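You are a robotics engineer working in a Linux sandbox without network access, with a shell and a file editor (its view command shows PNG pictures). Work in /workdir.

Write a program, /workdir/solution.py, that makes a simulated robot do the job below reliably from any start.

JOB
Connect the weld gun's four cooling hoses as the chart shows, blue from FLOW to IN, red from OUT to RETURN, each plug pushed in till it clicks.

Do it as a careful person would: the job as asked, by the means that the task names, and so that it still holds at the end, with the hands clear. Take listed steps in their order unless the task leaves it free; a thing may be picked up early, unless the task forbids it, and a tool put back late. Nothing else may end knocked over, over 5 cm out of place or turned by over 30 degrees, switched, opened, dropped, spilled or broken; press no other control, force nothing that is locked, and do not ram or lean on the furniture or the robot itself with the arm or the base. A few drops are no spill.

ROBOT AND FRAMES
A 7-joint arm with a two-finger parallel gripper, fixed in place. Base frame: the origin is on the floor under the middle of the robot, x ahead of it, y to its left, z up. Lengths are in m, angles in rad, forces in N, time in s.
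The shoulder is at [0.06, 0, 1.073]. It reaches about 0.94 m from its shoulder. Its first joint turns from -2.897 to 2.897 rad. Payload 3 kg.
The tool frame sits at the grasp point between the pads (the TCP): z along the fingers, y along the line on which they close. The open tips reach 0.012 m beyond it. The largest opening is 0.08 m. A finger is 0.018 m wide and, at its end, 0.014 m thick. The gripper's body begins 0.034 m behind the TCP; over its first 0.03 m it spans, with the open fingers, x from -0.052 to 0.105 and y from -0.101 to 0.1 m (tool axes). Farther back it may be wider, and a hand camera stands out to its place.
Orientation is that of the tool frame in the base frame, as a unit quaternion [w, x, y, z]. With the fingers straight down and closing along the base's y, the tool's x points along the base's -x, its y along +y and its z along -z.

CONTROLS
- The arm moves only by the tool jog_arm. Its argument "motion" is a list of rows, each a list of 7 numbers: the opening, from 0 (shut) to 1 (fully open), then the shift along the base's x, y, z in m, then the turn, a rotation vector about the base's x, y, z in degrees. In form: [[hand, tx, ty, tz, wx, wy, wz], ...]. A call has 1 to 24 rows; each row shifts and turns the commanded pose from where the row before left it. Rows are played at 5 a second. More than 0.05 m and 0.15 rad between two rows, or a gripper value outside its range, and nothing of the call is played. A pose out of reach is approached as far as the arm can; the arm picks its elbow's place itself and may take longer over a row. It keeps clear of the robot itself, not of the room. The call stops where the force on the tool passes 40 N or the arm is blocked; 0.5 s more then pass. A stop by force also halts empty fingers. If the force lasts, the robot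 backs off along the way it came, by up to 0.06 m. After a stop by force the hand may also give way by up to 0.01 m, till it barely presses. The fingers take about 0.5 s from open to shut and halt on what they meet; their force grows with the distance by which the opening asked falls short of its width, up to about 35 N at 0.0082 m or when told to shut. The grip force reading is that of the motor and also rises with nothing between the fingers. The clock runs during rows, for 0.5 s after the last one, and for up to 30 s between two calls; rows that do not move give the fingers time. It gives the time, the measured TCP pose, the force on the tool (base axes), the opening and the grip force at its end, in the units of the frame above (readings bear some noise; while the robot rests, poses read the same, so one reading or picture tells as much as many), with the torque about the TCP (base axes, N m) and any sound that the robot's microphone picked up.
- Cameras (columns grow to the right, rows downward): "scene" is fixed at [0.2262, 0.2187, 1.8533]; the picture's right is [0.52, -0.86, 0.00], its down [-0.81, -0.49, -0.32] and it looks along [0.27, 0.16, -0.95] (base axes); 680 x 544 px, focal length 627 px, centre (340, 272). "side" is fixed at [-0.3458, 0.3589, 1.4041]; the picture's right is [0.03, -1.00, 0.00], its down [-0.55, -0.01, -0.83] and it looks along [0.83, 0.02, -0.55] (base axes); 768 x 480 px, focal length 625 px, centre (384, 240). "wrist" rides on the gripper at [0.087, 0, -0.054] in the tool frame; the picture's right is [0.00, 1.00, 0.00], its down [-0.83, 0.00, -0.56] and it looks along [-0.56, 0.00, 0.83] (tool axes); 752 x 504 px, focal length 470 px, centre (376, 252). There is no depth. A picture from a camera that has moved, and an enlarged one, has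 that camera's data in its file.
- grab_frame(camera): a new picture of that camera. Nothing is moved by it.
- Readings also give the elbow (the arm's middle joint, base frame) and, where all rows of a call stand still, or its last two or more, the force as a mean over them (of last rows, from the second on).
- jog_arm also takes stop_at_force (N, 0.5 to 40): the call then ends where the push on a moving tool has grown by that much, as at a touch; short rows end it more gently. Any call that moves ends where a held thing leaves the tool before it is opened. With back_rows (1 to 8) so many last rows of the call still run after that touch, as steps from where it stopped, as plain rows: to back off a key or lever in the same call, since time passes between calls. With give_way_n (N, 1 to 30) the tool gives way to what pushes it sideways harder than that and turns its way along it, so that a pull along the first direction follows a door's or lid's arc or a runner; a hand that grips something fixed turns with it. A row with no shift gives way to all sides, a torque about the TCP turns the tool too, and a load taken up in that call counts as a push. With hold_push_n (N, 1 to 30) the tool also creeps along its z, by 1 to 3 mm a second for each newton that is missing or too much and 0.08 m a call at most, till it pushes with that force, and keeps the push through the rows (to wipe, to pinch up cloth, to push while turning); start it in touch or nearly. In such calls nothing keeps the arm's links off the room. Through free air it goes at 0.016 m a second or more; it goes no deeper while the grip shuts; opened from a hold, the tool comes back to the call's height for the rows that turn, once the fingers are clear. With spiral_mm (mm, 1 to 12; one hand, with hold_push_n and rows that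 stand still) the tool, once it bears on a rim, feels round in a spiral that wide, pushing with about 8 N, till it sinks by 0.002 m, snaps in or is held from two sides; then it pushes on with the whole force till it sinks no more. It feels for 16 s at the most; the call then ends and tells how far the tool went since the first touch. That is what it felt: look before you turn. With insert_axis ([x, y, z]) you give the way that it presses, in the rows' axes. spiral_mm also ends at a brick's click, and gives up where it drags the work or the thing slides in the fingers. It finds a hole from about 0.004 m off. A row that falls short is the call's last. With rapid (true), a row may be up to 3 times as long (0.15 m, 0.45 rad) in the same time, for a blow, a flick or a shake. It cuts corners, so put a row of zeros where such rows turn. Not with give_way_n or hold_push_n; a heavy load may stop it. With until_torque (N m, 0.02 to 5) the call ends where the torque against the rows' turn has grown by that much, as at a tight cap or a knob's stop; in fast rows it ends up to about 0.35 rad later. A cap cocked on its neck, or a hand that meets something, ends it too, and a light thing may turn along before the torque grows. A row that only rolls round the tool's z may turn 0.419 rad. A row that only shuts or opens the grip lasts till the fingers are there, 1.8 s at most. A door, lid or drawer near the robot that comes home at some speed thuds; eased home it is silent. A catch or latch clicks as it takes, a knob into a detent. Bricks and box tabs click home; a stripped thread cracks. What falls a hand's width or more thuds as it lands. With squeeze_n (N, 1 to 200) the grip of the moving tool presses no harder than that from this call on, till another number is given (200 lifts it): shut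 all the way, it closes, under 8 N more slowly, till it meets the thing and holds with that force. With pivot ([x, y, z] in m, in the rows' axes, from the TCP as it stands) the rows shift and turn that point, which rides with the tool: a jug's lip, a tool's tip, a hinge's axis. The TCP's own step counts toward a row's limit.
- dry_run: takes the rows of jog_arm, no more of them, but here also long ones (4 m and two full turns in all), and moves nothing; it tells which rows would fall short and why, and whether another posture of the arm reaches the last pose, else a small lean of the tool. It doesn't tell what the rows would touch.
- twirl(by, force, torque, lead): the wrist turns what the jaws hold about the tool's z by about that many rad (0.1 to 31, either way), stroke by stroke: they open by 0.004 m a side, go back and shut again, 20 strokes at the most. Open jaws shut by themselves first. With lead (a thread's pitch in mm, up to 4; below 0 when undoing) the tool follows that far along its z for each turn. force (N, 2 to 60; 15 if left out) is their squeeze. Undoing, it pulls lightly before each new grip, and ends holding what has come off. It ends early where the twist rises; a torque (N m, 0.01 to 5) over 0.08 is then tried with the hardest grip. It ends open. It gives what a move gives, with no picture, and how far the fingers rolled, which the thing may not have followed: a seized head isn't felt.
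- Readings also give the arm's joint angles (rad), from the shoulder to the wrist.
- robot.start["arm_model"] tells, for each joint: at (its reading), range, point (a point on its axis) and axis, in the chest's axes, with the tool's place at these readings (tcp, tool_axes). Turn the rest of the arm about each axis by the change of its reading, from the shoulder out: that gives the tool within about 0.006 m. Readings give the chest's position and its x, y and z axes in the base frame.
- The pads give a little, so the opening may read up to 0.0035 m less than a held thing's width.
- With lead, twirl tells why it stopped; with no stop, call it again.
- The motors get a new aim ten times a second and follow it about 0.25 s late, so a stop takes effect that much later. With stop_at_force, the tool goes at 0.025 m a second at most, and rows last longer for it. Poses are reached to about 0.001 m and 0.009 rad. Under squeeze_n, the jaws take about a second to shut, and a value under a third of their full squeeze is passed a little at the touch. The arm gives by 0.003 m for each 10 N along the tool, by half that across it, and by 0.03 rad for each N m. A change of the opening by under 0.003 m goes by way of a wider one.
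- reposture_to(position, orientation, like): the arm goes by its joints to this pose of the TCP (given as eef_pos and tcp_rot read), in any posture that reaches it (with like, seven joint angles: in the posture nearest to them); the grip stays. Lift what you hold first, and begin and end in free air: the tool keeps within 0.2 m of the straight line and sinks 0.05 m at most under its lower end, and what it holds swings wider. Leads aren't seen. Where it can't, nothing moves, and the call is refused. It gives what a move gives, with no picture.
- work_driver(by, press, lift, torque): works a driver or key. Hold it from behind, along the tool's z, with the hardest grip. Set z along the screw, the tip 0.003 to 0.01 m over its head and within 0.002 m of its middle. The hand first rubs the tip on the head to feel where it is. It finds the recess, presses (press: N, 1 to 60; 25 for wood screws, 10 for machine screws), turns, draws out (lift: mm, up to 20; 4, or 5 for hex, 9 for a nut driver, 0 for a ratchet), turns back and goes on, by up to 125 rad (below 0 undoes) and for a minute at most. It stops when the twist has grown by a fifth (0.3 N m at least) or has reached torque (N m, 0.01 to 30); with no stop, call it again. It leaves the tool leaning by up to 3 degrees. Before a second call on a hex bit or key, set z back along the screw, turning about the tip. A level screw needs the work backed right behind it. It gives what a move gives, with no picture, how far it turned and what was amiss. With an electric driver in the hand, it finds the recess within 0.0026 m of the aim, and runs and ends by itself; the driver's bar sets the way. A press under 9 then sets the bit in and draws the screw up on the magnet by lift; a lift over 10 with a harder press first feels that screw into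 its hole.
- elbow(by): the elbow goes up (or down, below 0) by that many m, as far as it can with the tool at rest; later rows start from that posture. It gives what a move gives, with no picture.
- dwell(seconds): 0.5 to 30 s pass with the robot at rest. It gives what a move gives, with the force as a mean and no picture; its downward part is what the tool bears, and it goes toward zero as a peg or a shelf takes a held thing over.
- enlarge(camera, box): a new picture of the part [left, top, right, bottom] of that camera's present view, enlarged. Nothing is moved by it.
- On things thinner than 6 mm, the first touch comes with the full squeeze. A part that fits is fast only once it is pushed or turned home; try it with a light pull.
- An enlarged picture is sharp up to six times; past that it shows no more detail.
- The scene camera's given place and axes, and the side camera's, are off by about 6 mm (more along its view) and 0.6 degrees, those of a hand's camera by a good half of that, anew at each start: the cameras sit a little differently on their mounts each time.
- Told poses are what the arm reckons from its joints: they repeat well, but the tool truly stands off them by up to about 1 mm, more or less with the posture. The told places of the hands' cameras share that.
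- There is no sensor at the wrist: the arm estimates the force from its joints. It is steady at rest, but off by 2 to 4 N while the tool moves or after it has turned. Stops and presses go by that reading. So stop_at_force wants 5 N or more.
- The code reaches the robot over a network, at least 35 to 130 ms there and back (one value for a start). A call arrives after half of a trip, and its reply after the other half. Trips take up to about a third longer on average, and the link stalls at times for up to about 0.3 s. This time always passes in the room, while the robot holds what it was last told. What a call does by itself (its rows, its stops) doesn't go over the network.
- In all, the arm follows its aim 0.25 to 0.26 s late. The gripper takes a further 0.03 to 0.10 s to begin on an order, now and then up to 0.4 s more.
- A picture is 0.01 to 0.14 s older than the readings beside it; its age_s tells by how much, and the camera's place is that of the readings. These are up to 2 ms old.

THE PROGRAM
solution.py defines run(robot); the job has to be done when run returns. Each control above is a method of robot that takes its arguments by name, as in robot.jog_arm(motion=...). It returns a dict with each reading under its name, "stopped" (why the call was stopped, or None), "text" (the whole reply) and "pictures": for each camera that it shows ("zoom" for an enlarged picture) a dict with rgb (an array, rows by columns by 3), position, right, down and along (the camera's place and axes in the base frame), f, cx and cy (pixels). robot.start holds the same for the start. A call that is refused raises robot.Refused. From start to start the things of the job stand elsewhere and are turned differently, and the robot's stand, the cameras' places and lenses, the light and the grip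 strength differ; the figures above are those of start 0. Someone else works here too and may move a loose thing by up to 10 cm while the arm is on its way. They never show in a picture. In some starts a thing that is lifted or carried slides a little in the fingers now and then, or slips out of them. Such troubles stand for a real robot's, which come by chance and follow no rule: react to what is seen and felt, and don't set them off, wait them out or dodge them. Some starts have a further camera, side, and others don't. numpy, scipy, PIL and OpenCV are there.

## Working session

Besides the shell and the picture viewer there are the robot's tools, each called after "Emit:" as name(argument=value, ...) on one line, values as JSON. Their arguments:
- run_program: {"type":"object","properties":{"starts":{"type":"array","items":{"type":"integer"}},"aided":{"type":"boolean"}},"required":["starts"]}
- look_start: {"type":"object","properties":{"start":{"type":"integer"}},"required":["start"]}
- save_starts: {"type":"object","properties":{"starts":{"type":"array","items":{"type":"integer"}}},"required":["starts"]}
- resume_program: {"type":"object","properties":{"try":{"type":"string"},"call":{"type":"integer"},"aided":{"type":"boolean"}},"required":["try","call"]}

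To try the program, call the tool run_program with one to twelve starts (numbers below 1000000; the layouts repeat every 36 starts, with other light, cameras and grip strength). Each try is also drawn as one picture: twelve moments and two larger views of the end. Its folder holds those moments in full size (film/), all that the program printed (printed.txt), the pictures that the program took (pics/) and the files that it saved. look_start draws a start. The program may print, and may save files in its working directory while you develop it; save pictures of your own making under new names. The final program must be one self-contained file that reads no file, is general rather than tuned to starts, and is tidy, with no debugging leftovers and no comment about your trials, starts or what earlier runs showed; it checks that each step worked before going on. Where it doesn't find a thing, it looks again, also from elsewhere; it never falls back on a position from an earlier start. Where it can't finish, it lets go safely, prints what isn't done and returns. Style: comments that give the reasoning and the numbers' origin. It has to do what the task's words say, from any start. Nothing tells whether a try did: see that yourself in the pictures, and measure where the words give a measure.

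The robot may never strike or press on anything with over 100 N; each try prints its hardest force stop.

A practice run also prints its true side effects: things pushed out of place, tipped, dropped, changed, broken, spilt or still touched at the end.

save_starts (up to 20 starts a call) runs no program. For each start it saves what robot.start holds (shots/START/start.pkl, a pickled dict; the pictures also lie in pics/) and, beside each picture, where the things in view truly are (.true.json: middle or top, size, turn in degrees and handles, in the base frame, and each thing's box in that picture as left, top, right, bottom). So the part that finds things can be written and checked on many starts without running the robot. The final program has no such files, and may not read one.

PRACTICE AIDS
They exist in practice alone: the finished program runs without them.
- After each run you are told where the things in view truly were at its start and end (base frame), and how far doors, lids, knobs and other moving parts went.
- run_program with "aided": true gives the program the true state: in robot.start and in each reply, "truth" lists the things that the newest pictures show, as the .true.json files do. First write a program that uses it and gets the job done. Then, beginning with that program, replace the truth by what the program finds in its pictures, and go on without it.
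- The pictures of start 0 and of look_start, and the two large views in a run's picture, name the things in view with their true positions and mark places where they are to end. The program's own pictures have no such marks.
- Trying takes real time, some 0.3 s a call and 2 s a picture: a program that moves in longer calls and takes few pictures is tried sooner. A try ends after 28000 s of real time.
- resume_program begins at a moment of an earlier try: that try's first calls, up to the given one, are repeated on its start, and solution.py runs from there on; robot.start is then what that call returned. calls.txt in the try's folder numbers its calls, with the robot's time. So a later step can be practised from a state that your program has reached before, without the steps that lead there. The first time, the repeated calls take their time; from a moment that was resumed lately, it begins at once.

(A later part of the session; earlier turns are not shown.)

```bash
cd /workdir && cat src/00_doc.py src/10_geometry.py src/20_view.py src/30_sockets.py
```

```text
import contextlib
import itertools
import re

import cv2
import numpy as np
from scipy import ndimage
from scipy.optimize import least_squares
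from scipy.spatial.transform import Rotation

# ---------------------------------------------------------------- dimensions
# From the robot's description.
SHOULDER = np.array([0.06, 0.0, 1.073])
FULL_OPENING, MOST_ROWS = 0.08, 24
LENS = np.array([0.087, 0.0, -0.054])                 # hand camera, tool frame
LENS_AXES = np.array([[0.0, 1.0, 0.0], [-0.8269, 0.0, -0.5623], [-0.5623, 0.0, 0.8269]]).T
# The arm's foot, 0.333 under the shoulder, is about level with the bench. This only
# serves the first look; after it the bench's height follows from the sockets.
FOOT_LEVEL = SHOULDER[2] - 0.333

# Parts, measured in triangulated close-ups. A plug's place is the middle of the face
# of its brass collar, which meets the socket's top when the plug is home. Along its
# axis the nipple runs from 0 to NIPPLE, the collar back to -COLLAR, the coloured
# sleeve on to -PLUG_BACK.
PLUG_RADIUS, HOSE_RADIUS = 0.008, 0.003
NIPPLE, COLLAR, PLUG_BACK = 0.0145, 0.0075, 0.032
SLEEVE_STEPS = ((0.0078, 0.029), (0.0055, PLUG_BACK), (HOSE_RADIUS, 1.0))   # radius, reach
HOSE_LENGTH = 0.335                                   # between the backs of its plugs
SOCKET_RADIUS, BAND = 0.011, 0.003                    # its coloured band begins that far down
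MANIFOLD_PITCH = (0.072, 0.064)                       # port 1 to port 2, FLOW to RETURN
SOCKET_HEIGHT = {"FLOW": 0.061, "RETURN": 0.061, "transformer": 0.083, "gun": 0.067}

# The grip. At a slant near 45 degrees one grip both takes a lying plug and stands it
# upright, with the hand clear of the bench, and the camera sees the plug from the side.
SLANTS = (42.0, 35.0)
GRIP_BACK = 0.021                                     # the pads take the sleeve's middle
DEEPEST, SHALLOWEST = 0.004, 0.0095                   # the TCP's distance from the plug's axis
OPEN = 0.030                                          # 7 mm to spare on each side of a plug
ON_PLUG, ON_HOSE = (0.0125, 0.0175), (0.001, 0.009)   # what the opening reads; the pads give
TOUCH, SNAG = 7, 12                                   # N; the force is off by up to 4 in a move
PUSH = 22                                             # N; a plug goes home at about 13

# Heights over the bench. A connected hose arches to about 0.23.
TRAVEL = 0.33                                         # the empty hand
CRANE = 0.27                                          # a plug whose other end hangs free
SWING = 0.19                                          # a plug whose other end is seated
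HOVER, LIFT = 0.10, 0.05                              # off a plug, before and after gripping
POISE = 0.032                                         # a plug over its socket, for measuring
HANG_REACH = 0.13                                     # from a held plug to its hose's hanging end
FREE_REACH = 0.22                                     # from a socket to where that end is left

# What the chart shows.
CHART = (("blue", "FLOW 1", "transformer IN"), ("red", "transformer OUT", "RETURN 1"),
         ("blue", "FLOW 2", "gun IN"), ("red", "gun OUT", "RETURN 2"))

UP = np.array([0.0, 0.0, 1.0])


class Trouble(Exception):
    """A step didn't work; the message says what was seen or felt."""


class OutOfReach(Trouble):
    """The arm couldn't follow a move."""


# ------------------------------------------------------------------ geometry
def unit(v):
    v = np.asarray(v, float)
    return v / np.linalg.norm(v, axis=-1, keepdims=True)


def norm(v):
    return np.linalg.norm(v, axis=-1)


def level(degrees):
    """The level unit vector of that bearing."""
    return np.array([np.cos(np.radians(degrees)), np.sin(np.radians(degrees)), 0.0])


def bearing(v):
    return float(np.degrees(np.arctan2(v[1], v[0])))


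def wrap(degrees):
    return (degrees + 180.0) % 360.0 - 180.0


def turn(axis, degrees):
    return Rotation.from_rotvec(unit(axis) * np.radians(degrees)).as_matrix()


def rotvec(matrix):
    return Rotation.from_matrix(matrix).as_rotvec()


def angle(a, b):
    return float(np.degrees(np.arccos(np.clip(unit(a) @ unit(b), -1, 1))))


def at_height(point, z):
    return np.array([point[0], point[1], z])


def ramp(x, low, high):
    return np.clip((x - low) / (high - low), 0.0, 1.0)


def joint_lines(model, reading):
    """The joints' axes and a point on each, in the base frame, at this reading."""
    turned, shift = np.array(reading["chest axes"], float).T, np.array(reading["chest position"], float)
    axes, points = [], []
    for axis, point, change in zip(model["axis"], model["point"],
                                   np.subtract(reading["joint angles"], model["at"])):
        axes.append(turned @ axis)
        points.append(turned @ point + shift)
        step = turn(axes[-1], np.degrees(change))
        turned, shift = step @ turned, step @ (shift - points[-1]) + points[-1]
    return np.array([axes, points])


def corrected(place, axes, lines, offsets):
    """The true pose for a told one, if the joints stand off their readings by these offsets."""
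    return (place + offsets @ np.cross(lines[0], place - lines[1]),
            Rotation.from_rotvec(offsets @ lines[0]).as_matrix() @ axes)


# ------------------------------------------------------------------ pictures
def log_chroma(rgb):
    """log(R/G), log(G/B) and log G. The ratios don't change with brightness; the
    blur and the offset keep the grain of dark pixels out of them."""
    logs = np.log(cv2.GaussianBlur(np.asarray(rgb, np.float32), (0, 0), 0.6) + 8.0)
    return logs[..., 0] - logs[..., 1], logs[..., 1] - logs[..., 2], logs[..., 1]


def colour_cast(rgb):
    """A camera's cast, from a picture that the bench top (0.06, 0.17) mostly fills."""
    a, b, light = log_chroma(rgb)
    lit = light > np.percentile(light, 70) - 0.4
    return float(np.median(a[lit]) - 0.06), float(np.median(b[lit]) - 0.17)


class View:
    """A picture, its camera and maps (0 to 1) of how red, blue and brass it is.

    In log chroma the parts lie at: blue (-0.5, -0.35), red (0.9, 0.2), brass
    (0.12, 0.5), copper (0.5, 0.5), bench (0.06, 0.17). The ramps run between these.
    """

    def __init__(self, picture, cast=(0.0, 0.0), calibration=np.zeros(13)):
        self.f = picture["f"]
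        self.centre = np.array([picture["cx"], picture["cy"]]) - 0.5   # of pixel indices
        self.told_place = np.array(picture["position"], float)
        self.told_axes = np.array([picture["right"], picture["down"], picture["along"]], float).T
        self.lines = picture.get("joint lines", np.zeros((2, 7, 3)))
        self.calibrate(calibration)
        self.rgb = picture["rgb"]
        a, b, _ = log_chroma(self.rgb)
        a, b = a - np.float32(cast[0]), b - np.float32(cast[1])
        self.yellow = b - np.abs(a - 0.1)
        self.maps = {"blue": ramp(-a - b, 0.05, 0.55), "red": ramp(a - b, 0.14, 0.5),
                     "brass": ramp(self.yellow, 0.2, 0.38), "seen": np.ones_like(a)}

    def calibrate(self, calibration):
        """Corrects the told camera: a shift and a turn in its own axes, then 7 joint offsets."""
        place, axes = corrected(self.told_place, self.told_axes, self.lines, calibration[6:])
        self.place = place + axes @ calibration[:3]
        self.axes = axes @ Rotation.from_rotvec(calibration[3:6]).as_matrix()

    def pixels(self, points):
        local = (points - self.place) @ self.axes
        return self.centre + self.f * local[..., :2] / np.maximum(local[..., 2:], 1e-3)

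    def rays(self, pixels):
        slopes = (np.asarray(pixels, float) - self.centre) / self.f
        return unit(slopes @ self.axes[:, :2].T + self.axes[:, 2])

    def on_level(self, pixels, z):
        rays = self.rays(pixels)
        return self.place + rays * (z - self.place[2]) / np.minimum(rays[..., 2:], -0.02)

    def hide(self, corners):
        """Marks what a convex thing with these corners covers as not seen."""
        cv2.fillConvexPoly(self.maps["seen"], cv2.convexHull(self.pixels(corners).astype(np.int32)), 0.0)

    def sample(self, image, points):
        """The image (or the map of that name) where these points show; 0 outside."""
        image = self.maps[image] if isinstance(image, str) else image
        uv = self.pixels(points)
        return ndimage.map_coordinates(image, [uv[..., 1].ravel(), uv[..., 0].ravel()],
                                       order=1).reshape(uv.shape[:-1])


def hose_strip(view):
    """Rough middle and facing of the strip of bench where the hoses lie, or None."""
    kernel = np.ones((21, 21), np.uint8)              # drops wide red or blue things
    thin = sum(cv2.morphologyEx(view.maps[c], cv2.MORPH_TOPHAT, kernel) for c in ("red", "blue"))
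    points = view.on_level(np.argwhere(thin > 0.8)[:, ::-1], FOOT_LEVEL)
    points = points[norm((points - SHOULDER)[:, :2]) < 0.9]
    cells = np.unique(np.round(points / 0.015), axis=0) * 0.015
    if len(cells) < 25:                               # less than one hose
        return None
    _, facing, offset = max((np.sum(np.abs(cells @ level(a) - o) < 0.07), a, o)
                            for a in range(-180, 180, 3) for o in np.arange(0.25, 0.9, 0.02))
    ahead, right = level(facing), level(facing - 90)
    cells = cells[np.abs(cells @ ahead - offset) < 0.07]
    middle = ahead * np.mean(cells @ ahead) + right * np.mean(np.percentile(cells @ right, [3, 97]))
    return at_height(middle, FOOT_LEVEL), facing


# ------------------------------------------------------------------- sockets
def socket_marks(view, z):
    """Empty sockets in a view, as (pixel of the bore, colour of the band).

    The view is redrawn from above at about the sockets' height z, where a socket's
    top is a brass ring (radii 5 to 10 mm) round a bore that isn't brass.
    """
    cell = 0.001
    middle = view.on_level(view.centre, z)
    steps = np.arange(-0.36, 0.36, cell)
    grid = middle + np.stack([*np.meshgrid(steps, steps), np.zeros((len(steps),) * 2)], -1)
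    yellow = np.minimum(view.sample(view.yellow, grid), 0.45)
    dy, dx = np.mgrid[-9:10, -9:10] * cell
    radius, sector = np.hypot(dx, dy), np.floor(np.arctan2(dy, dx) / np.pi * 3) % 6

    def mean_over(part):
        return cv2.filter2D(yellow, -1, (part / part.sum()).astype(np.float32))

    ring = (radius > 0.006) & (radius < 0.0083)
    weakest = np.min([mean_over(ring & (sector == k)) for k in range(6)], axis=0)
    score = np.minimum(weakest - 0.1, weakest - mean_over(radius < 0.003))
    marks = []
    for i, j in np.argwhere((score > 0.12) & (score == ndimage.maximum_filter(score, 15))):
        bore = grid[i, j]
        # The bore's middle, to a fraction of a pixel: the centroid of what isn't brass.
        disc = np.stack([dx, dy, 0 * dx], -1)[radius < 0.009] * 0.75
        for _ in range(5):
            weight = 1 - ramp(view.sample(view.yellow, bore + disc), 0.4 * weakest[i, j], 0.85 * weakest[i, j])
            bore = bore + weight @ disc / (weight.sum() + 1e-6)
        # The band is 4 to 14 mm under the top; look at the side that faces the camera.
        facing = bearing(view.place - bore)
        band = np.array([bore + SOCKET_RADIUS * level(facing + a) - UP * down
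                         for a in (-35, 0, 35) for down in (0.007, 0.009, 0.011)])
        share, colour = max((view.sample(c, band).mean(), c) for c in ("red", "blue"))
        marks.append((view.pixels(bore), colour if share > 0.4 else None))
    return marks


def name_sockets(marks):
    """Names the eight sockets among rough sightings (point, colour), or returns None.

    The manifold is the rectangle with two blue FLOW and two red RETURN sockets. Seen
    from FLOW's side, as the chart is drawn, its ports 1 and the transformer are on the
    left, its ports 2 and the gun arm on the right. On both units IN is blue, OUT red.
    """
    groups = []
    for point, colour in marks:
        near = [g for g in groups if g[0] == colour and norm(np.mean(g[1], 0) - point) < 0.022]
        if near:
            near[0][1].append(point)
        elif colour:
            groups.append((colour, [point]))
    blue, red = ([np.mean(g[1], 0) for g in groups if g[0] == c] for c in ("blue", "red"))
    for flow1, flow2 in itertools.permutations(blue, 2):
        if abs(norm(flow2 - flow1) - MANIFOLD_PITCH[0]) > 0.008 or len(red) < 4:
            continue
        right = unit(flow2 - flow1)
        ahead = np.cross(UP, right)
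        found = {"FLOW 1": flow1, "FLOW 2": flow2}
        for port in "12":
            wanted = found["FLOW " + port] + ahead * MANIFOLD_PITCH[1]
            found.update({"RETURN " + port: p for p in red if norm(p - wanted) < 0.012})
        middle = (flow1 + flow2 + ahead * MANIFOLD_PITCH[1]) / 2
        for inlet, outlet in itertools.product(blue, red):
            side = ((inlet + outlet) / 2 - middle) @ right
            if 0.04 < norm(inlet - outlet) < 0.08 and abs(side) > 0.1:
                unit_name, way = ("gun", right) if side > 0 else ("transformer", -ahead)
                if angle(outlet - inlet, way) < 30:
                    found[unit_name + " IN"], found[unit_name + " OUT"] = inlet, outlet
        if len(found) == 8:
            return found
    return None


def adjust(sightings, rough):
    """Fits the sockets, the hand camera's mounting and the joints' offsets to all (view, marks).

    Views from several bearings and postures separate them. Returns the sockets, the
    calibration (see View) and the least number of views that agree on any one socket.
    """
    # The mounting is told to about 4 mm and 0.35 degrees; 1 mm at the tool is 2 mrad a joint.
    spread = np.repeat([0.004, 0.006, 0.002], [3, 3, 7])
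    calibration, places = np.zeros(13), np.array(list(rough.values()))
    for gate in (0.02, 0.003):                        # m; the second round drops strays
        matches = []
        for view, marks in sightings:
            view.calibrate(calibration)
            pixels = np.reshape([pixel for pixel, _ in marks], (-1, 2))
            misses = norm(np.cross(places - view.place, view.rays(pixels)[:, None]))
            near = misses.min(1) < gate
            matches.append((view, misses.argmin(1)[near], pixels[near]))

        def errors(x, begin=places, matches=matches):
            out = [x[:13] / spread, (x[13:] - begin.ravel()) / 0.05]
            for view, which, pixels in matches:
                view.calibrate(x[:13])
                out.append((view.pixels(x[13:].reshape(-1, 3)[which]) - pixels).ravel() / 0.25)   # px
            return np.concatenate(out)

        fit = least_squares(errors, np.r_[calibration, places.ravel()], loss="soft_l1", x_scale=0.001).x
        calibration, places = fit[:13], fit[13:].reshape(-1, 3)
    support = np.bincount(np.concatenate([which for _, which, _ in matches]), minlength=len(places)).min()
    return dict(zip(rough, places)), calibration, support

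cat: src/00_doc.py: No such file or directory
```

```bash
cd /workdir && cat src/40_plugs.py src/42_hold.py src/45_hoses.py
```

```text
# --------------------------------------------------------------------- plugs
class Plug:
    """A plug's colour, place (see above), the way its tip points, and how well it showed."""

    def __init__(self, colour, place, way, socket=None):
        self.colour, self.place, self.way, self.socket = colour, place, way, socket
        self.score, self.hose, self.mate = 1.0, np.empty((0, 3)), None

    def along(self, distance):
        return self.place + np.multiply.outer(distance, self.way)


def plug_score(view, colour, place, way):
    """How much like a plug (up to 1) each of these poses looks in a view.

    A plug is twice as thick as its hose, and ends in brass. Two hoses side by side
    lack the brass, a socket's band the length.
    """
    side = unit(np.cross(way, view.place - place) + 1e-9)
    near = np.cross(side, way)

    def mean(name, spots):
        t, s, n = np.array(spots).T[..., None]
        points = place[..., None, :] + t * way[..., None, :] + s * side[..., None, :] + n * near[..., None, :]
        return view.sample(name, points).mean(-1)

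    sleeve = mean(colour, [(t, s, n) for t in (-0.0105, -0.018, -0.0255)
                           for s, n in ((-0.0058, 0.0055), (0, 0.008), (0.0058, 0.0055))])
    collar = mean("brass", [(-0.004, s, 0.007) for s in (-0.0045, 0, 0.0045)])
    flanks = mean(colour, [(t, s, 0) for t in (-0.012, -0.026) for s in (-0.011, 0.011)])
    hose = mean(colour, [(-0.036, 0, HOSE_RADIUS), (-0.041, 0, HOSE_RADIUS)])
    return sleeve ** 2 * (0.3 + 0.7 * np.minimum(collar * 1.5, 1)) * (1 - 0.5 * flanks) * (0.6 + 0.4 * hose)


def judge(views, colour, place, way):
    """Mean score in the views that have the whole plug in frame, and which these are."""
    framed = np.array([v.sample("seen", place) * v.sample("seen", place - way * 0.04) > 0.99 for v in views])
    scores = np.array([plug_score(v, colour, place, way) for v in views])
    # A pose must be borne out by more than one view, and the more the better.
    return (scores * framed).sum(0) / (np.maximum(framed.sum(0), 2) + 0.25), framed


def fit_plug(views, plug, bench_z):
    """Fits the outline of the sleeve and of the hose's root to the colour maps."""
    other = "red" if plug.colour == "blue" else "blue"
    across = unit(np.cross(plug.way, UP + 1e-3))
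    turns = np.array([across, np.cross(plug.way, across)])
    patches = []
    for view in views:
        ends = view.pixels(plug.along(np.array([-0.004, -0.032])))
        reach = view.f * 0.013 / norm(plug.place - view.place)
        low, high = np.clip([ends.min(0) - reach, ends.max(0) + reach], 0, view.yellow.shape[::-1]).astype(int)
        uv = np.mgrid[low[0]:high[0], low[1]:high[1]].reshape(2, -1).T
        span = ends[1] - ends[0]
        share = np.clip((uv - ends[0]) @ span / (span @ span + 1e-9), 0, 1)
        uv = uv[norm(uv - ends[0] - share[:, None] * span) < reach]
        uv = uv[view.maps[other][uv[:, 1], uv[:, 0]] < 0.5]       # another hose may hide it
        patches.append((view, view.rays(uv), view.maps[plug.colour][uv[:, 1], uv[:, 0]]))

    def pose(x):
        return plug.place + x[:3], unit(plug.way + x[3:] @ turns)

    def errors(x):
        place, way = pose(x)
        # One view tells the distance poorly; then it counts that a plug rests on the bench,
        # and never in it.
        lowest = min(place[2] + way[2] * NIPPLE - 0.002, place[2] - way[2] * 0.02 - PLUG_RADIUS)
        out = [[(lowest - bench_z) / 0.01, min(lowest + 0.0015 - bench_z, 0) / 0.0001], x[3:] / 0.3]
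        for view, rays, seen in patches:
            # For each ray: its distance from the axis, and where along the axis it passes.
            offset, cos = view.place - place, rays @ way
            sin = np.sqrt(np.maximum(1 - cos ** 2, 0.02))
            miss = np.abs(rays @ np.cross(way, offset)) / sin
            passes = (offset @ way - cos * (rays @ offset)) / sin ** 2

            def run(radius):
                """How far along the axis a ray goes from that radius to where it passes."""
                return np.sqrt(np.maximum(radius ** 2 - miss ** 2, 0)) * cos / sin

            depth = np.max([np.minimum(radius - miss, sin * (passes + np.abs(run(radius)) + back))
                            for radius, back in SLEEVE_STEPS], axis=0)
            depth = np.minimum(depth, sin * (run(PLUG_RADIUS) - passes - COLLAR))
            out.append(0.5 + 0.5 * np.tanh(depth * view.f / norm(offset)) - seen)
        return np.concatenate(out)

    fit = least_squares(errors, np.zeros(5), x_scale=[0.001] * 3 + [0.05] * 2, loss="soft_l1",
                        f_scale=0.5, max_nfev=30)
    return Plug(plug.colour, *pose(fit.x))


def find_plugs(views, colour, bench_z, seated):
    """The plugs of one colour, besides the seated ones, that two or more views show."""
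    heights = bench_z + np.array([8, 15, 22, 29, 37, 46, 56, 67, 79, 92, 106, 122, 140]) / 1000
    ways = np.array([level(a) * np.cos(dip) - UP * np.sin(dip)
                     for a in range(0, 360, 15) for dip in np.radians([-20, 0, 25, 50, 75])])

    plugs = list(seated)
    for view in views:
        # Seeds are the thickest places of the colour's area.
        thickness = cv2.distanceTransform((view.maps[colour] > 0.5).astype(np.uint8), cv2.DIST_L2, 5)
        peaks = np.argwhere((thickness > 3) & (thickness == ndimage.maximum_filter(thickness, 9)))
        tried = []
        for row, column in sorted(peaks, key=lambda p: -thickness[p[0], p[1]]):
            pixel, size = np.array([column, row]), thickness[row, column]
            middles = np.array([view.on_level(pixel, z) for z in heights])
            radii = size * ((middles - view.place) @ view.axes[:, 2]) / view.f
            middles = np.array([m for m, r in zip(middles, radii) if 0.006 < r < 0.0135])
            known = tried + [view.pixels(p.along(-0.02)) for p in plugs if p.score > 0.7]
            if not len(middles) or any(norm(pixel - k) < 1.3 * size for k in known):
                continue
            tried.append(pixel)
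            places = middles[:, None, None] + np.array([0.014, 0.02, 0.026])[:, None, None] * ways
            all_ways = np.broadcast_to(ways, places.shape).reshape(-1, 3)
            places = places.reshape(-1, 3)
            afloat = np.abs(places[:, 2] - bench_z - 0.01)        # breaks ties toward the bench
            best = np.argmax(judge(views, colour, places, all_ways)[0] - afloat - 0.03 * np.abs(all_ways[:, 2]))
            plug = Plug(colour, places[best], all_ways[best])
            for least in (0.3, 0.4):
                score, framed = judge(views, colour, plug.place, plug.way)
                if score > least:
                    plug = fit_plug([v for v, ok in zip(views, framed) if ok], plug, bench_z)
            plug.score = float(judge(views, colour, plug.place, plug.way)[0])
            if plug.score > 0.45:
                plugs.append(plug)
    kept = []
    for plug in sorted(plugs, key=lambda p: -p.score):
        if all(norm(plug.along(-0.02) - p.along(-0.02)) > 0.012 for p in kept):
            kept.append(plug)
    return [p for p in kept if not p.socket]


class Hold:
    """How a plug sits in the hand: the slant of its axis from the tool's x toward the
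    tool's z, in degrees, and its place in the tool frame."""

    def __init__(self, slant, shallow=0.0075, place=None):
        cos, sin, _ = level(slant)
        self.slant, self.way = slant, np.array([cos, 0.0, sin])
        self.toward_hand = np.array([sin, 0.0, -cos])
        self.place = self.way * GRIP_BACK - self.toward_hand * shallow if place is None else place

    def pose(self, stance):
        """The tool's pose that puts the plug at that place, its tip on that heading and
        dipping by that much. side is the hand's bearing once the plug is stood upright."""
        place, (heading, dip, side) = stance[:3], stance[3:]
        lean = turn(level(heading - 90), 90 - dip)
        way, toward_hand = lean @ -UP, lean @ level(side)
        axes = (np.array([way, toward_hand, np.cross(way, toward_hand)]).T
                @ np.array([self.way, self.toward_hand, np.cross(self.way, self.toward_hand)]))
        return place - axes @ self.place, axes


def trace_hose(views, plug, bench_z):
    """Points along the hose, from the back of this plug to the back of its other one.

    A beam search in space: each step may bend a little, and gains by how much of the
    hose's colour the views show there. So it passes crossings and hidden stretches.
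    """
    steps = 42
    # A hose is about 5 px wide in these views; a plug's wider patch counts for less.
    ridges = [np.maximum(1.5 * cv2.GaussianBlur(m, (0, 0), 1.3) - cv2.GaussianBlur(m, (0, 0), 5.0), 0)
              for m in (v.maps[plug.colour] for v in views)]
    bends = np.array([(0.0, 0.0)] + [size * level(a)[:2] for size in (0.15, 0.36) for a in range(0, 360, 45)])
    paths, ways, scores = plug.along(-PLUG_BACK)[None, None], -plug.way[None], np.zeros(1)
    for _ in range(steps):
        across = unit(np.cross(ways, UP + 1e-3))
        ahead = unit(ways[:, None] + bends @ np.stack([across, np.cross(ways, across)], 1))
        tips = paths[:, -1:] + ahead * HOSE_LENGTH / steps
        shown = sum(v.sample(r, tips) for v, r in zip(views, ridges))
        framed = sum(v.sample("seen", tips) for v in views)
        # Where one view alone leaves the height open, a hose is taken to sag to the bench.
        height = tips[..., 2] - bench_z
        unlikely = norm(bends) ** 2 + np.maximum(height, -200 * height)
        total = (scores[:, None] + (shown / (framed + 0.25)) ** 2 - unlikely).ravel()
        order = np.argsort(-total)[:2000]
        # Keeping only the best path into each 2 mm cell keeps the beam wide.
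        cells = np.round(tips.reshape(-1, 3)[order] / 0.002) @ [1, 1e4, 1e8]
        keep = order[np.sort(np.unique(cells, return_index=True)[1])[:300]]
        paths = np.concatenate([paths[keep // len(bends)], tips.reshape(-1, 1, 3)[keep]], 1)
        ways, scores = ahead.reshape(-1, 3)[keep], total[keep]
    return paths[0]


def pair_up(plugs):
    """Gives each plug its mate, the plug at its hose's other end. Pairs whose traces agree
    both ways come first; a trace may have strayed where its hose was hidden."""
    pairs = []
    for one, other in itertools.combinations(plugs, 2):
        misses = [norm(a.hose[-6:] - b.along(-PLUG_BACK)).min() for a, b in ((one, other), (other, one))]
        if one.colour == other.colour and min(misses) < 0.025:
            pairs.append((np.minimum(misses, 0.05).sum(), one, other))
    for _, one, other in sorted(pairs, key=lambda pair: pair[0]):
        if one.mate is None and other.mate is None:
            one.mate, other.mate = other, one
            good, poor = sorted((one, other), key=lambda p: norm(p.hose[-1] - p.mate.along(-PLUG_BACK)))
            poor.hose = good.hose[::-1]


def plug_at_end(views, plug, bench_z):
    """The plug at the end of this one's traced hose, or None. Standing steeply, it hides
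    its own collar and so scores 0.3 at most, too little to be found by itself."""
    found = []
    for k in (-4, -3, -2, -1):
        way = unit(plug.hose[k] - plug.hose[k - 3])
        end = fit_plug(views, Plug(plug.colour, plug.hose[k] + PLUG_BACK * way, way), bench_z)
        end.score = float(judge(views, end.colour, end.place, end.way)[0])
        end.hose = plug.hose[::-1]
        found.append(end)
    print("   at end", [round(p.score, 2) for p in found])  #DEV
    return max((p for p in found if p.score > 0.2), key=lambda p: p.score, default=None)


def sharpest(line, near):
    """Where a line of RGB pixels changes most, within 4 px of `near`. An edge in the colour
    maps lies too far to its darker side; this one doesn't."""
    change = norm(ndimage.gaussian_filter1d(line, 1.2, axis=0, order=1))
    spots = np.clip(near + np.arange(-4, 5), 0, len(line) - 1)
    return float(np.average(spots, weights=change[spots] ** 4 + 1e-9))


def proud_by(view, plug):
    """How far a seated plug stands out of its socket, or None where the view doesn't tell.

    Home, the sleeve begins COLLAR over the socket's top, and the socket's band, of the
    same colour, BAND under it. Their distance apart needs no exact camera.
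    """
    toward, cell = level(bearing(view.place - plug.place)), 0.0004
    heights, edges = np.arange(-0.006, 0.0121, cell), []
    for radius, usual, way in ((PLUG_RADIUS, COLLAR, 1), (SOCKET_RADIUS, -BAND, -1)):
        line = plug.place + radius * toward + np.outer(usual + way * heights, UP)
        strip = line + np.multiply.outer([-0.002, 0, 0.002], np.cross(UP, toward))[:, None]
        coloured = view.sample(plug.colour, strip).mean(0) > 0.5
        first = int(coloured.argmax())
        if first < 4 or not coloured[first:first + 12].all() or view.sample("brass", strip)[:, :first].max() < 0.5:
            return None
        pixels = np.stack([view.sample(view.rgb[..., c].astype(np.float32), strip).mean(0) for c in range(3)], -1)
        edges.append(heights[0] + cell * sharpest(pixels, first))
    return sum(edges)


def held_plug(view, colour, tcp, axes):
    """How a plug sits between the pads, from a close-up: a Hold, or None if none shows.

    The pads keep its axis in the tool's x-z plane. The seam between sleeve and collar
    is a circle: its row gives the place, its bow the slant, and the collar's width
    gives the distance.
    """
    sleeve = view.maps[colour]
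    column, half = int(view.pixels(tcp)[0]), view.f * PLUG_RADIUS / norm(tcp - view.place)
    span = int(0.6 * half)
    below, above = (ndimage.uniform_filter1d(m[:, column - span:column + span].mean(1), span)
                    for m in (sleeve, view.maps["brass"]))
    seam = np.minimum(above[:-span], below[span:] - below[:-span]) + 0.2 * below[span:]
    row = int(seam.argmax()) + span // 2
    if seam.max() < 0.5 or not span < row < len(sleeve) - span:
        return None
    column = int(ndimage.center_of_mass(sleeve[row:row + span, column - 2 * span:column + 2 * span])[1]
                 + column - 2 * span)
    columns = column + (np.linspace(-0.75, 0.75, 31) * half).astype(int)
    change = ndimage.gaussian_filter(sleeve - view.maps["brass"], 2.0, order=(1, 0))
    rows = row - span + change[row - span:row + span, columns].argmax(0)
    rows = [sharpest(view.rgb[:, c - 2:c + 3].mean(1), r) for c, r in zip(columns, rows)]
    rim = int(np.median(rows[:3] + rows[-3:]))
    collar = slice(max(rim - span, 0), max(rim - span // 3, 1))
    # Nothing counts as less yellow than the bench, or a hose behind would make the best edge.
    rise = ndimage.gaussian_filter1d(np.clip(view.yellow[collar].mean(0), 0.13, 0.5), 1.5, order=1)
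    _, left, right = max((rise[column + off - reach] - rise[column + reach], column + off - reach, column + reach)
                         for reach in range(int(0.8 * half), int(1.15 * half)) for off in range(-16, 17))
    left, right = (sharpest(view.rgb[collar].mean(0), edge) for edge in (left, right))
    on_seam = view.rays(np.c_[columns, rows])
    on_flanks = view.rays([(left, rim - span // 2), (right, rim - span // 2)])

    def errors(x):
        way, offset = axes @ Hold(x[3]).way, view.place - tcp - axes @ x[:3]
        flanks = np.abs(unit(np.cross(on_flanks, way)) @ offset) - PLUG_RADIUS
        # Where the seam's rays meet the plug's side, and how far along its axis that is.
        ray, eye = on_seam - np.outer(on_seam @ way, way), offset - way * (offset @ way)
        a, b = norm(ray) ** 2, ray @ eye
        length = (-b - np.sqrt(np.maximum(b ** 2 - a * (eye @ eye - PLUG_RADIUS ** 2), 0))) / a
        return np.r_[offset @ way + length * (on_seam @ way) + COLLAR, 3 * flanks] / 0.0001

    usual = Hold(SLANTS[0])
    fit = least_squares(errors, np.r_[usual.place, usual.slant], x_scale=[0.001] * 3 + [3], loss="soft_l1")
    if np.median(np.abs(fit.fun)) > 1.5 or abs(fit.x[1]) > 0.004:
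        return None
    hold = Hold(fit.x[3], place=fit.x[:3] * [1, 0, 1])
    hold.raw = fit.x, np.median(np.abs(fit.fun)), columns, rows, left, right, rim  #DEV
    return hold
```

```bash
cd /workdir && cat src/50_arm.py src/60_bench.py src/65_eyes.py
```

```text
# ----------------------------------------------------------------------- arm
class Arm:
    """The robot's controls, in terms of poses: (place of the TCP, tool axes as columns)."""

    def __init__(self, robot):
        self.robot, self.reading = robot, robot.start
        self.opening = min(robot.start["width"], FULL_OPENING)
        self.calibrate(np.zeros(7))

    def calibrate(self, offsets):
        """Sets the joints' offsets, and from them the tool's true pose at the latest reading."""
        self.offsets, self.lines = offsets, joint_lines(self.robot.start["arm_model"], self.reading)
        told = Rotation.from_quat(np.roll(self.reading["tcp_rot"], -1)).as_matrix()
        self.place, self.axes = corrected(np.array(self.reading["eef_pos"]), told, self.lines, offsets)

    def call(self, control, **arguments):
        try:
            reply = getattr(self.robot, control)(**arguments)
        except self.robot.Refused as refusal:
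            raise Trouble("%s was refused: %s" % (control, refusal)) from refusal
        self.reading = {**self.reading, **reply}
        self.calibrate(self.offsets)
        dev_reply(control, reply)  #DEV
        return reply

    def path(self, poses, step, swing=8.0):
        """The present pose, then the way through these in steps of so many m and degrees at most."""
        path = [(self.place, self.axes)]
        for next_place, next_axes in poses:
            place, axes = path[-1]
            shift, twist = next_place - place, rotvec(next_axes @ axes.T)
            count = int(max(norm(shift) / step, np.degrees(norm(twist)) / swing)) + 1
            path += [(place + shift * share, Rotation.from_rotvec(twist * share).as_matrix() @ axes)
                     for share in np.arange(1, count + 1) / count]
        return path

    def rows(self, path):
        return [[self.opening / FULL_OPENING, *(b[0] - a[0]).tolist(),
                 *np.degrees(rotvec(b[1] @ a[1].T)).tolist()] for a, b in zip(path, path[1:])]

    def still(self, count):
        return [[self.opening / FULL_OPENING] + [0.0] * 6] * count

    def is_at(self, pose, within):
        return (norm(self.place - pose[0]) < within
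                and norm(rotvec(pose[1] @ self.axes.T)) < min(15 * within, 0.1))

    def move(self, *poses, step=0.04, **guard):
        """Goes through the poses, by that many m a row, and comes to rest at the last.

        A row out of reach ends its call, so each call is reckoned from where the tool stands.
        """
        ahead, shortfalls = [*poses, poses[-1]], 0
        while ahead:
            path = self.path(ahead, step)
            reply = self.call("jog_arm", motion=self.rows(path)[:MOST_ROWS], **guard)
            if reply["stopped"]:
                raise Trouble("a move was cut short: " + reply["stopped"])
            short = re.search(r"out of reach.*?row (\d+)", reply["text"])
            ahead = path[MOST_ROWS + 1:]
            if short:
                if self.is_at(poses[-1], 0.012):
                    return
                shortfalls += 1
                if shortfalls > 4:
                    raise OutOfReach("the arm couldn't follow its way")
                ahead = path[int(short[1]) + 2:] or path[-1:]             # cut the corner

    def settle(self, pose):
        """Makes sure that the tool stands at this pose."""
        for allowed in (0.0006, 0.0008, 0.002, 0.003):
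            if self.is_at(pose, allowed):
                return
            self.move(pose, step=0.005)
        raise OutOfReach("the arm fell short of its pose")

    def free_wrist(self):
        """Gives the sixth joint room, if it is bent back nearly to its end (-0.58). With the
        hand more upright the elbow can go aside, and from there the wrist bends forward.
        That is no help if the fifth joint has rolled the wrist over."""
        roll, bend = self.reading["joint angles"][4:6]
        if bend < -0.47 and abs(roll) < 1.2:
            print("free wrist", self.reading["joint angles"])  #DEV
            upright = turn(np.cross(self.axes[:, 2], -UP), 28) @ self.axes
            self.move((self.place + 0.03 * UP - 0.03 * self.axes[:, 2], upright), step=0.01)
            self.call("elbow", by=-0.04)
        elif bend < -0.52:
            print("free wrist", self.reading["joint angles"])  #DEV
            raise OutOfReach("the wrist has no room left to push")

    def feel_to(self, pose):
        """Goes slowly toward the pose and ends at a touch; tells how far short it ended."""
        step = max(0.003, norm(pose[0] - self.place) / (MOST_ROWS - 1))
        self.call("jog_arm", motion=self.rows(self.path([pose], step)), stop_at_force=TOUCH)
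        return norm(self.place - pose[0])

    def edge_to(self, place):
        """Goes to a place by feel, and lets the hand turn where a joint's end makes it."""
        for _ in range(12):
            if self.feel_to((place, self.axes)) < 0.01 or self.reading["stopped"]:
                return

    def reaches(self, poses):
        try:
            reply = self.call("dry_run", motion=self.rows(self.path(poses, 4.0, 360.0)))
        except Trouble:                   # a way too long to be tried is too long to be taken
            print("dry refused")  #DEV
            return False
        return "would fall short" not in reply["text"]

    def grip(self, opening):
        self.opening = opening
        return self.call("jog_arm", motion=self.still(2))["width"]

    def picture(self, camera="wrist"):
        return {**self.call("grab_frame", camera=camera)["pictures"][camera], "joint lines": self.lines}

    def close_up(self, box):
        return {**self.call("enlarge", camera="wrist", box=box)["pictures"]["zoom"], "joint lines": self.lines}

    def square_up(self, toward, z, lean=0.0):
        """Takes a plain posture, fingers down, at that height or more and toward a point.

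        Rows let the elbow drift, so each piece of work begins from here. The elbow is up, or
        leans to the right by that many rad. Where there is no way to one place, there mostly
        is to another near it.
        """
        facing = bearing(toward - SHOULDER)
        axes = np.array([-level(facing), level(facing + 90), -UP]).T
        for reach, rise in ((0.45, 0.0), (0.45, 0.1), (0.38, 0.05), (0.52, 0.1), (0.45, 0.2)):
            place = at_height(SHOULDER + reach * level(facing), z + rise)
            with contextlib.suppress(Trouble):
                self.call("reposture_to", position=place.tolist(),
                          orientation=np.roll(Rotation.from_matrix(axes).as_quat(), 1).tolist(),
                          like=[float(np.radians(facing) - lean), -0.2, float(lean), 2.3, 0.0, 0.9, 0.0])
                return
            print("reposture refused")  #DEV
        with contextlib.suppress(OutOfReach):
            self.move((place, axes))


# --------------------------------------------------------------------- bench
# The units, measured in close-ups, as boxes (left, right, front, back, height) about the
# middle of each unit's sockets.
UNIT_BOXES = {
    ("FLOW 1", "RETURN 2"): [(-0.058, 0.058, -0.058, 0.044, 0.037),       # blocks
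                             (-0.094, -0.058, -0.048, 0.034, 0.026),      # supply pipes
                             (-0.068, 0.068, -0.068, 0.056, 0.005)],      # plate
    ("transformer IN", "transformer OUT"): [(-0.079, 0.030, -0.053, 0.053, 0.060),     # case
                                            (-0.102, -0.079, -0.040, 0.030, 0.035),    # lugs
                                            (-0.090, 0.040, -0.064, 0.060, 0.005)],    # plate
    ("gun IN", "gun OUT"): [(-0.047, 0.047, -0.026, 0.018, 0.043),        # block
                            (0.047, 0.176, -0.013, 0.013, 0.040),         # tube
                            (0.154, 0.172, -0.011, 0.007, 0.082),         # electrode
                            (-0.057, 0.158, -0.040, 0.036, 0.005)]}       # plate


def hand_boxes(opening):
    """The hand as boxes (low corner, high corner) in the tool frame, fingertips first."""
    y = opening / 2
    return np.array([((-0.009, y, -0.010), (0.009, y + 0.014, 0.012)),
                     ((-0.009, -y - 0.014, -0.010), (0.009, -y, 0.012)),
                     ((-0.011, y, -0.037), (0.011, y + 0.026, -0.010)),          # fingers' roots
                     ((-0.011, -y - 0.026, -0.037), (0.011, -y, -0.010)),
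                     ((-0.020, -0.102, -0.060), (0.020, 0.102, -0.036)),         # body
                     ((-0.030, -0.102, -0.105), (0.030, 0.102, -0.060)),
                     ((-0.052, -0.015, -0.090), (-0.020, 0.015, -0.051)),        # box at its back
                     ((0.020, -0.013, -0.090), (0.109, 0.013, -0.066)),          # camera and stalk
                     ((0.076, -0.013, -0.066), (0.100, 0.013, -0.054)),
                     ((-0.065, -0.065, -0.260), (0.065, 0.065, -0.105))])        # wrist


def box_bottoms(pose, boxes):
    upward = pose[1][2]
    return pose[0][2] + np.minimum(boxes[:, 0] * upward, boxes[:, 1] * upward).sum(1)


def gap(pose, boxes, balls):
    """Least distance from the hand's boxes to balls (x, y, z, radius); below 0 they overlap."""
    local = (balls[:, :3] - pose[0]) @ pose[1]
    near = norm(local) < 0.28
    beyond = np.maximum(boxes[:, :1] - local[near], local[near] - boxes[:, 1:])
    distance = norm(np.maximum(beyond, 0)) + np.minimum(beyond.max(-1), 0)
    return np.min(distance - balls[near, 3], initial=1.0)


def as_balls(points, radius):
    points = np.reshape(points, (-1, 3))
    return np.c_[points, np.full(len(points), radius)]


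class Bench:
    """The sockets, the bench's height and directions, and what stands fixed on it."""

    def __init__(self, sockets):
        self.sockets = sockets
        self.z = float(np.mean([p[2] - SOCKET_HEIGHT[n.split()[0]] for n, p in sockets.items()]))
        self.front = bearing(sockets["FLOW 2"] + sockets["RETURN 2"] - sockets["FLOW 1"] - sockets["RETURN 1"]) - 90
        self.right, self.ahead = level(self.front + 90), -level(self.front)
        self.middle = at_height((sockets["FLOW 1"] + sockets["RETURN 2"]) / 2, self.z)
        axes, points = np.array([self.right, self.ahead, UP]), []
        for (one, other), boxes in UNIT_BOXES.items():
            for left, right, front, back, height in boxes:
                spans = (np.linspace(a, b, int((b - a) / 0.015) + 2) for a, b in ((left, right), (front, back)))
                grid = np.array(list(itertools.product(*spans, np.arange(height, 0, -0.022))))
                points.append(at_height((sockets[one] + sockets[other]) / 2, self.z) + grid @ axes)
        # The chart stands 0.07 or more behind the manifold and leans back by about 1 in 2.
        points.append([self.point(u, 0.07 + 0.5 * h, h)
                       for u in np.arange(-0.28, 0.29, 0.02) for h in np.arange(0.03, 0.28, 0.02)])
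        self.fixed = np.vstack([as_balls(np.vstack(points), 0.0),
                                as_balls([p - UP * d for p in sockets.values() for d in (0.008, 0.018)], 0.0135)])

    def point(self, rightward, ahead, height=0.0):
        return self.middle + rightward * self.right + ahead * self.ahead + height * UP

    def by_front(self, degrees):
        """The bearing, counted so that a swing between two such passes the bench's front."""
        return self.front + wrap(degrees - self.front)

    def heading(self, start, end):
        return self.by_front(bearing(self.sockets[end] - self.sockets[start]))

    def waiting_side(self, first, second):
        """The bearing toward which a hose with one end seated is best left: its second socket's.
        Only the hose in the transformer's IN waits on the outer side, for others come between."""
        return self.front - 30 if first == "transformer IN" else self.heading(first, second)

    def crowding(self, poses, plugs, least=0.003):
        """A cost for taking these poses among those plugs; infinite where the hand would hit.

        Units, chart and seated plugs must be missed. Hoses and loose plugs give way, so
        brushing them only costs: more with the fingers, which might pinch them, and most
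        just over a seated plug, where a hose is too stiff to be pushed aside.
        """
        boxes = hand_boxes(OPEN)
        bodies = np.linspace(-0.026, 0.006, 5)
        hard = np.vstack([self.fixed, as_balls([p.along(bodies) for p in plugs if p.socket], PLUG_RADIUS)])
        soft = np.vstack([as_balls([p.along(bodies) for p in plugs if not p.socket], PLUG_RADIUS),
                          *(as_balls(p.hose, HOSE_RADIUS) for p in plugs)])
        roots = as_balls([p.along(np.linspace(-0.056, -0.034, 5)) for p in plugs if p.socket], HOSE_RADIUS)
        room = min(min(gap(p, boxes, hard), box_bottoms(p, boxes[2:]).min() - self.z) for p in poses)
        if room < least:
            return np.inf
        return (ramp(-room, -0.015, -0.003)
                + 4.0 * ramp(-min(gap(p, boxes, roots) for p in poses), -0.005, 0.007)
                + 3.0 * ramp(-min(gap(p, boxes[:2], soft) for p in poses), -0.003, 0.003)
                + 1.5 * ramp(-min(gap(p, boxes[2:], soft) for p in poses), -0.008, 0.02))


# ------------------------------------------------------------------- looking
class Eyes:
    """Takes the hand camera round, and tells what its pictures show."""

    def __init__(self, arm):
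        self.arm = arm
        self.cast, self.calibration = (0.0, 0.0), np.zeros(13)
        self.views = []                   # of the latest look round

    def view(self, picture):
        return View(picture, self.cast, self.calibration)

    def look(self, target, offset, facing):
        """A picture of the target from that offset, with its lower edge on that bearing."""
        eye = target + offset
        out = at_height(eye - SHOULDER, 0.0)
        eye = eye + unit(out) * (np.clip(norm(out), 0.24, 0.56) - norm(out))      # in easy reach
        along = unit(target - eye)
        right = unit(np.cross(along, np.cross(level(facing + 90), along)))
        axes = np.array([right, np.cross(along, right), along]).T @ LENS_AXES.T
        self.arm.opening = FULL_OPENING
        with contextlib.suppress(OutOfReach):         # a picture from near there does as well
            self.arm.move(*[(eye - axes @ LENS, axes)] * 4, step=0.048)   # repeated, to stand still
        return self.arm.picture()

    def look_from(self, target, toward, rise, distance):
        """A view of the target from that bearing, that many degrees up and that far off."""
        return self.view(self.look(target, distance * turn(level(toward - 90), rise) @ level(toward), toward + 180))

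    def first_looks(self):
        """Pictures to look for the hoses in: the fixed cameras', then the hand's all round."""
        for camera in ("scene", "side"):
            if camera in self.arm.robot.start["pictures"]:
                yield self.arm.picture(camera)
        for facing in (0, 45, -45, 90, -90):
            target = at_height(SHOULDER + 0.55 * level(facing), FOOT_LEVEL)
            self.arm.square_up(target, FOOT_LEVEL + TRAVEL)
            yield self.look(target, 0.5 * UP - 0.2 * level(facing), facing)

    def survey(self):
        """Finds and measures the sockets, which stand behind the hoses; returns the Bench."""
        z, sightings = FOOT_LEVEL + SOCKET_HEIGHT["gun"], []
        for first in self.first_looks():
            strip = hose_strip(View(first, colour_cast(first["rgb"])))
            if strip is None:
                continue
            middle, facing = strip
            ahead, right = level(facing), level(facing - 90)
            self.arm.square_up(middle, FOOT_LEVEL + TRAVEL)
            for spots in (((-0.17, 0.12), (0, 0.12), (0.17, 0.12)), ((0.3, 0.2), (0, 0.2), (-0.3, 0.2))):
                pictures = [self.look(middle + u * right + v * ahead, 0.4 * UP - 0.2 * ahead, facing)
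                            for u, v in spots]
                self.cast = colour_cast(pictures[1]["rgb"])
                sightings += [(view, socket_marks(view, z)) for view in map(self.view, pictures)]
                marks = [(view.on_level(pixel, z), colour) for view, found in sightings for pixel, colour in found]
                rough = name_sockets(marks)
                if rough is not None:
                    return self.measure_sockets(Bench(rough), sightings, z)
        raise Trouble("the sockets weren't found")

    def measure_sockets(self, rough, sightings, z):
        """Adds close views from both sides, also with the elbow down, as it is when seating."""
        for side in (1, -1):
            self.arm.square_up(rough.middle, rough.z + TRAVEL)
            for rightward, swing, rise, distance in ((-0.1, 55, 58, 0.3), (0.1, 55, 58, 0.3), (0, 70, 40, 0.36),
                                                     (0, 0, 48, 0.3), (0, -40, 50, 0.3)):
                view = self.look_from(at_height(rough.point(side * rightward, 0), z),
                                      rough.front + side * swing, rise, distance)
                sightings.append((view, socket_marks(view, z)))
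                if swing == 70:           # from here the elbow goes down on the far side
                    self.arm.call("elbow", by=-0.14)
                    view = self.view(self.arm.picture())
                    sightings.append((view, socket_marks(view, z)))
        sockets, self.calibration, support = adjust(sightings, rough.sockets)
        self.arm.calibrate(self.calibration[6:])
        dev_survey(self, Bench(sockets), support)  #DEV
        if support < 3:
            raise Trouble("a socket showed in too few views to be measured")
        return Bench(sockets)

    def look_round(self, bench, rightward):
        """Adds three views of that part of the bench, from the corners of a triangle."""
        arm, focus = self.arm, bench.point(rightward, -0.08, 0.06)
        arm.square_up(focus, bench.z + TRAVEL)
        for offset in ((-0.16, -0.27, 0.42), (0.0, -0.10, 0.48), (0.16, -0.27, 0.42)):
            view = self.view(self.look(focus, bench.point(*offset) - bench.middle, bench.front + 180))
            for low, high in hand_boxes(FULL_OPENING)[:4]:
                view.hide(arm.place + np.array(list(itertools.product(*zip(low, high)))) @ arm.axes.T)
            self.views.append(view)

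    def plugs(self, bench, seated):
        """The seated plugs and all others in the latest views, with their hoses and mates."""
        plugs = seated + [p for c in ("red", "blue") for p in find_plugs(self.views, c, bench.z, seated)]
        for plug in plugs:
            plug.hose = trace_hose(self.views, plug, bench.z)
        pair_up(plugs)
        for _, *pair in CHART:
            ends = [p for p in seated if p.socket in pair]
            if len(ends) == 1 and ends[0].mate is None:
                plugs += filter(None, [plug_at_end(self.views, ends[0], bench.z)])
                pair_up(plugs)
        dev_plugs(self, bench, plugs)  #DEV
        return plugs

    def is_gone(self, plug):
        """Whether the latest views have this plug's sleeve in frame, and most lack its colour."""
        sleeve = plug.along(np.linspace(-0.027, -0.012, 6))
        shares = [v.sample(plug.colour, sleeve).mean() for v in self.views if v.sample("seen", sleeve).min() > 0.99]
        return len(shares) > 1 and np.median(shares) < 0.2

    def proud(self, bench, seated):
        """Those of the seated plugs that stand out of their sockets, seen from low down.
        A plug that is home but leans with its hose reads within about 1 mm."""
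        views = [self.look_from(bench.point(0, 0, 0.07), bench.front + swing, 42, 0.4) for swing in (-40, 0, 40)]
        self.arm.square_up(bench.middle, bench.z + TRAVEL)
        gaps = [[gap for gap in (proud_by(v, plug) for v in views) if gap is not None] for plug in seated]
        print("   PROUD", [(p.socket, (np.array(g) * 1000).round(1).tolist()) for p, g in zip(seated, gaps)])  #DEV
        return [plug for plug, found in zip(seated, gaps) if len(found) > 1 and np.median(found) > 0.0013]

    def second_look(self, bench, plug):
        """Measures the plug anew from just above it; tells whether it is still there."""
        view = self.view(self.arm.picture())
        earlier = [v for v in self.views if plug_score(v, plug.colour, plug.place, plug.way) > 0.5]
        found = fit_plug([view] + earlier, plug, bench.z)
        print("   refit", ((found.place - plug.place) * 1000).round(1), round(angle(plug.way, found.way), 1), plug_score(view, found.colour, found.place, found.way))  #DEV
        if plug_score(view, found.colour, found.place, found.way) < 0.25 or norm(found.place - plug.place) > 0.007:
            return False
        plug.place, plug.way = found.place, found.way
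        return True

    def hold(self, colour):
        """How the plug sits in the hand, from an enlarged picture of the pads' tips, or None."""
        arm, camera = self.arm, self.views[-1]
        usual = Hold(SLANTS[0])
        seam = (usual.place - COLLAR * usual.way - LENS) @ LENS_AXES - self.calibration[:3]
        box = camera.centre + camera.f * (seam[:2] + np.outer([-1, 1], [0.030, 0.020])) / seam[2]
        box = np.clip(box, 0, camera.yellow.shape[::-1]).astype(int).ravel().tolist()
        picture = arm.close_up(box)
        # An upright plug is in the hand's shade: brighten it, so that its colours tell.
        rgb = np.asarray(picture["rgb"], np.float32)
        rows, columns = (slice(size * 2 // 5, size * 3 // 5) for size in rgb.shape[:2])
        view = self.view({**picture, "rgb": rgb * (130 / max(rgb[rows, columns].mean(), 10))})
        hold = held_plug(view, colour, arm.place, arm.axes)
        dev_hold(self, hold)  #DEV
        return hold if ON_PLUG[0] < arm.reading["width"] < ON_PLUG[1] else None
```

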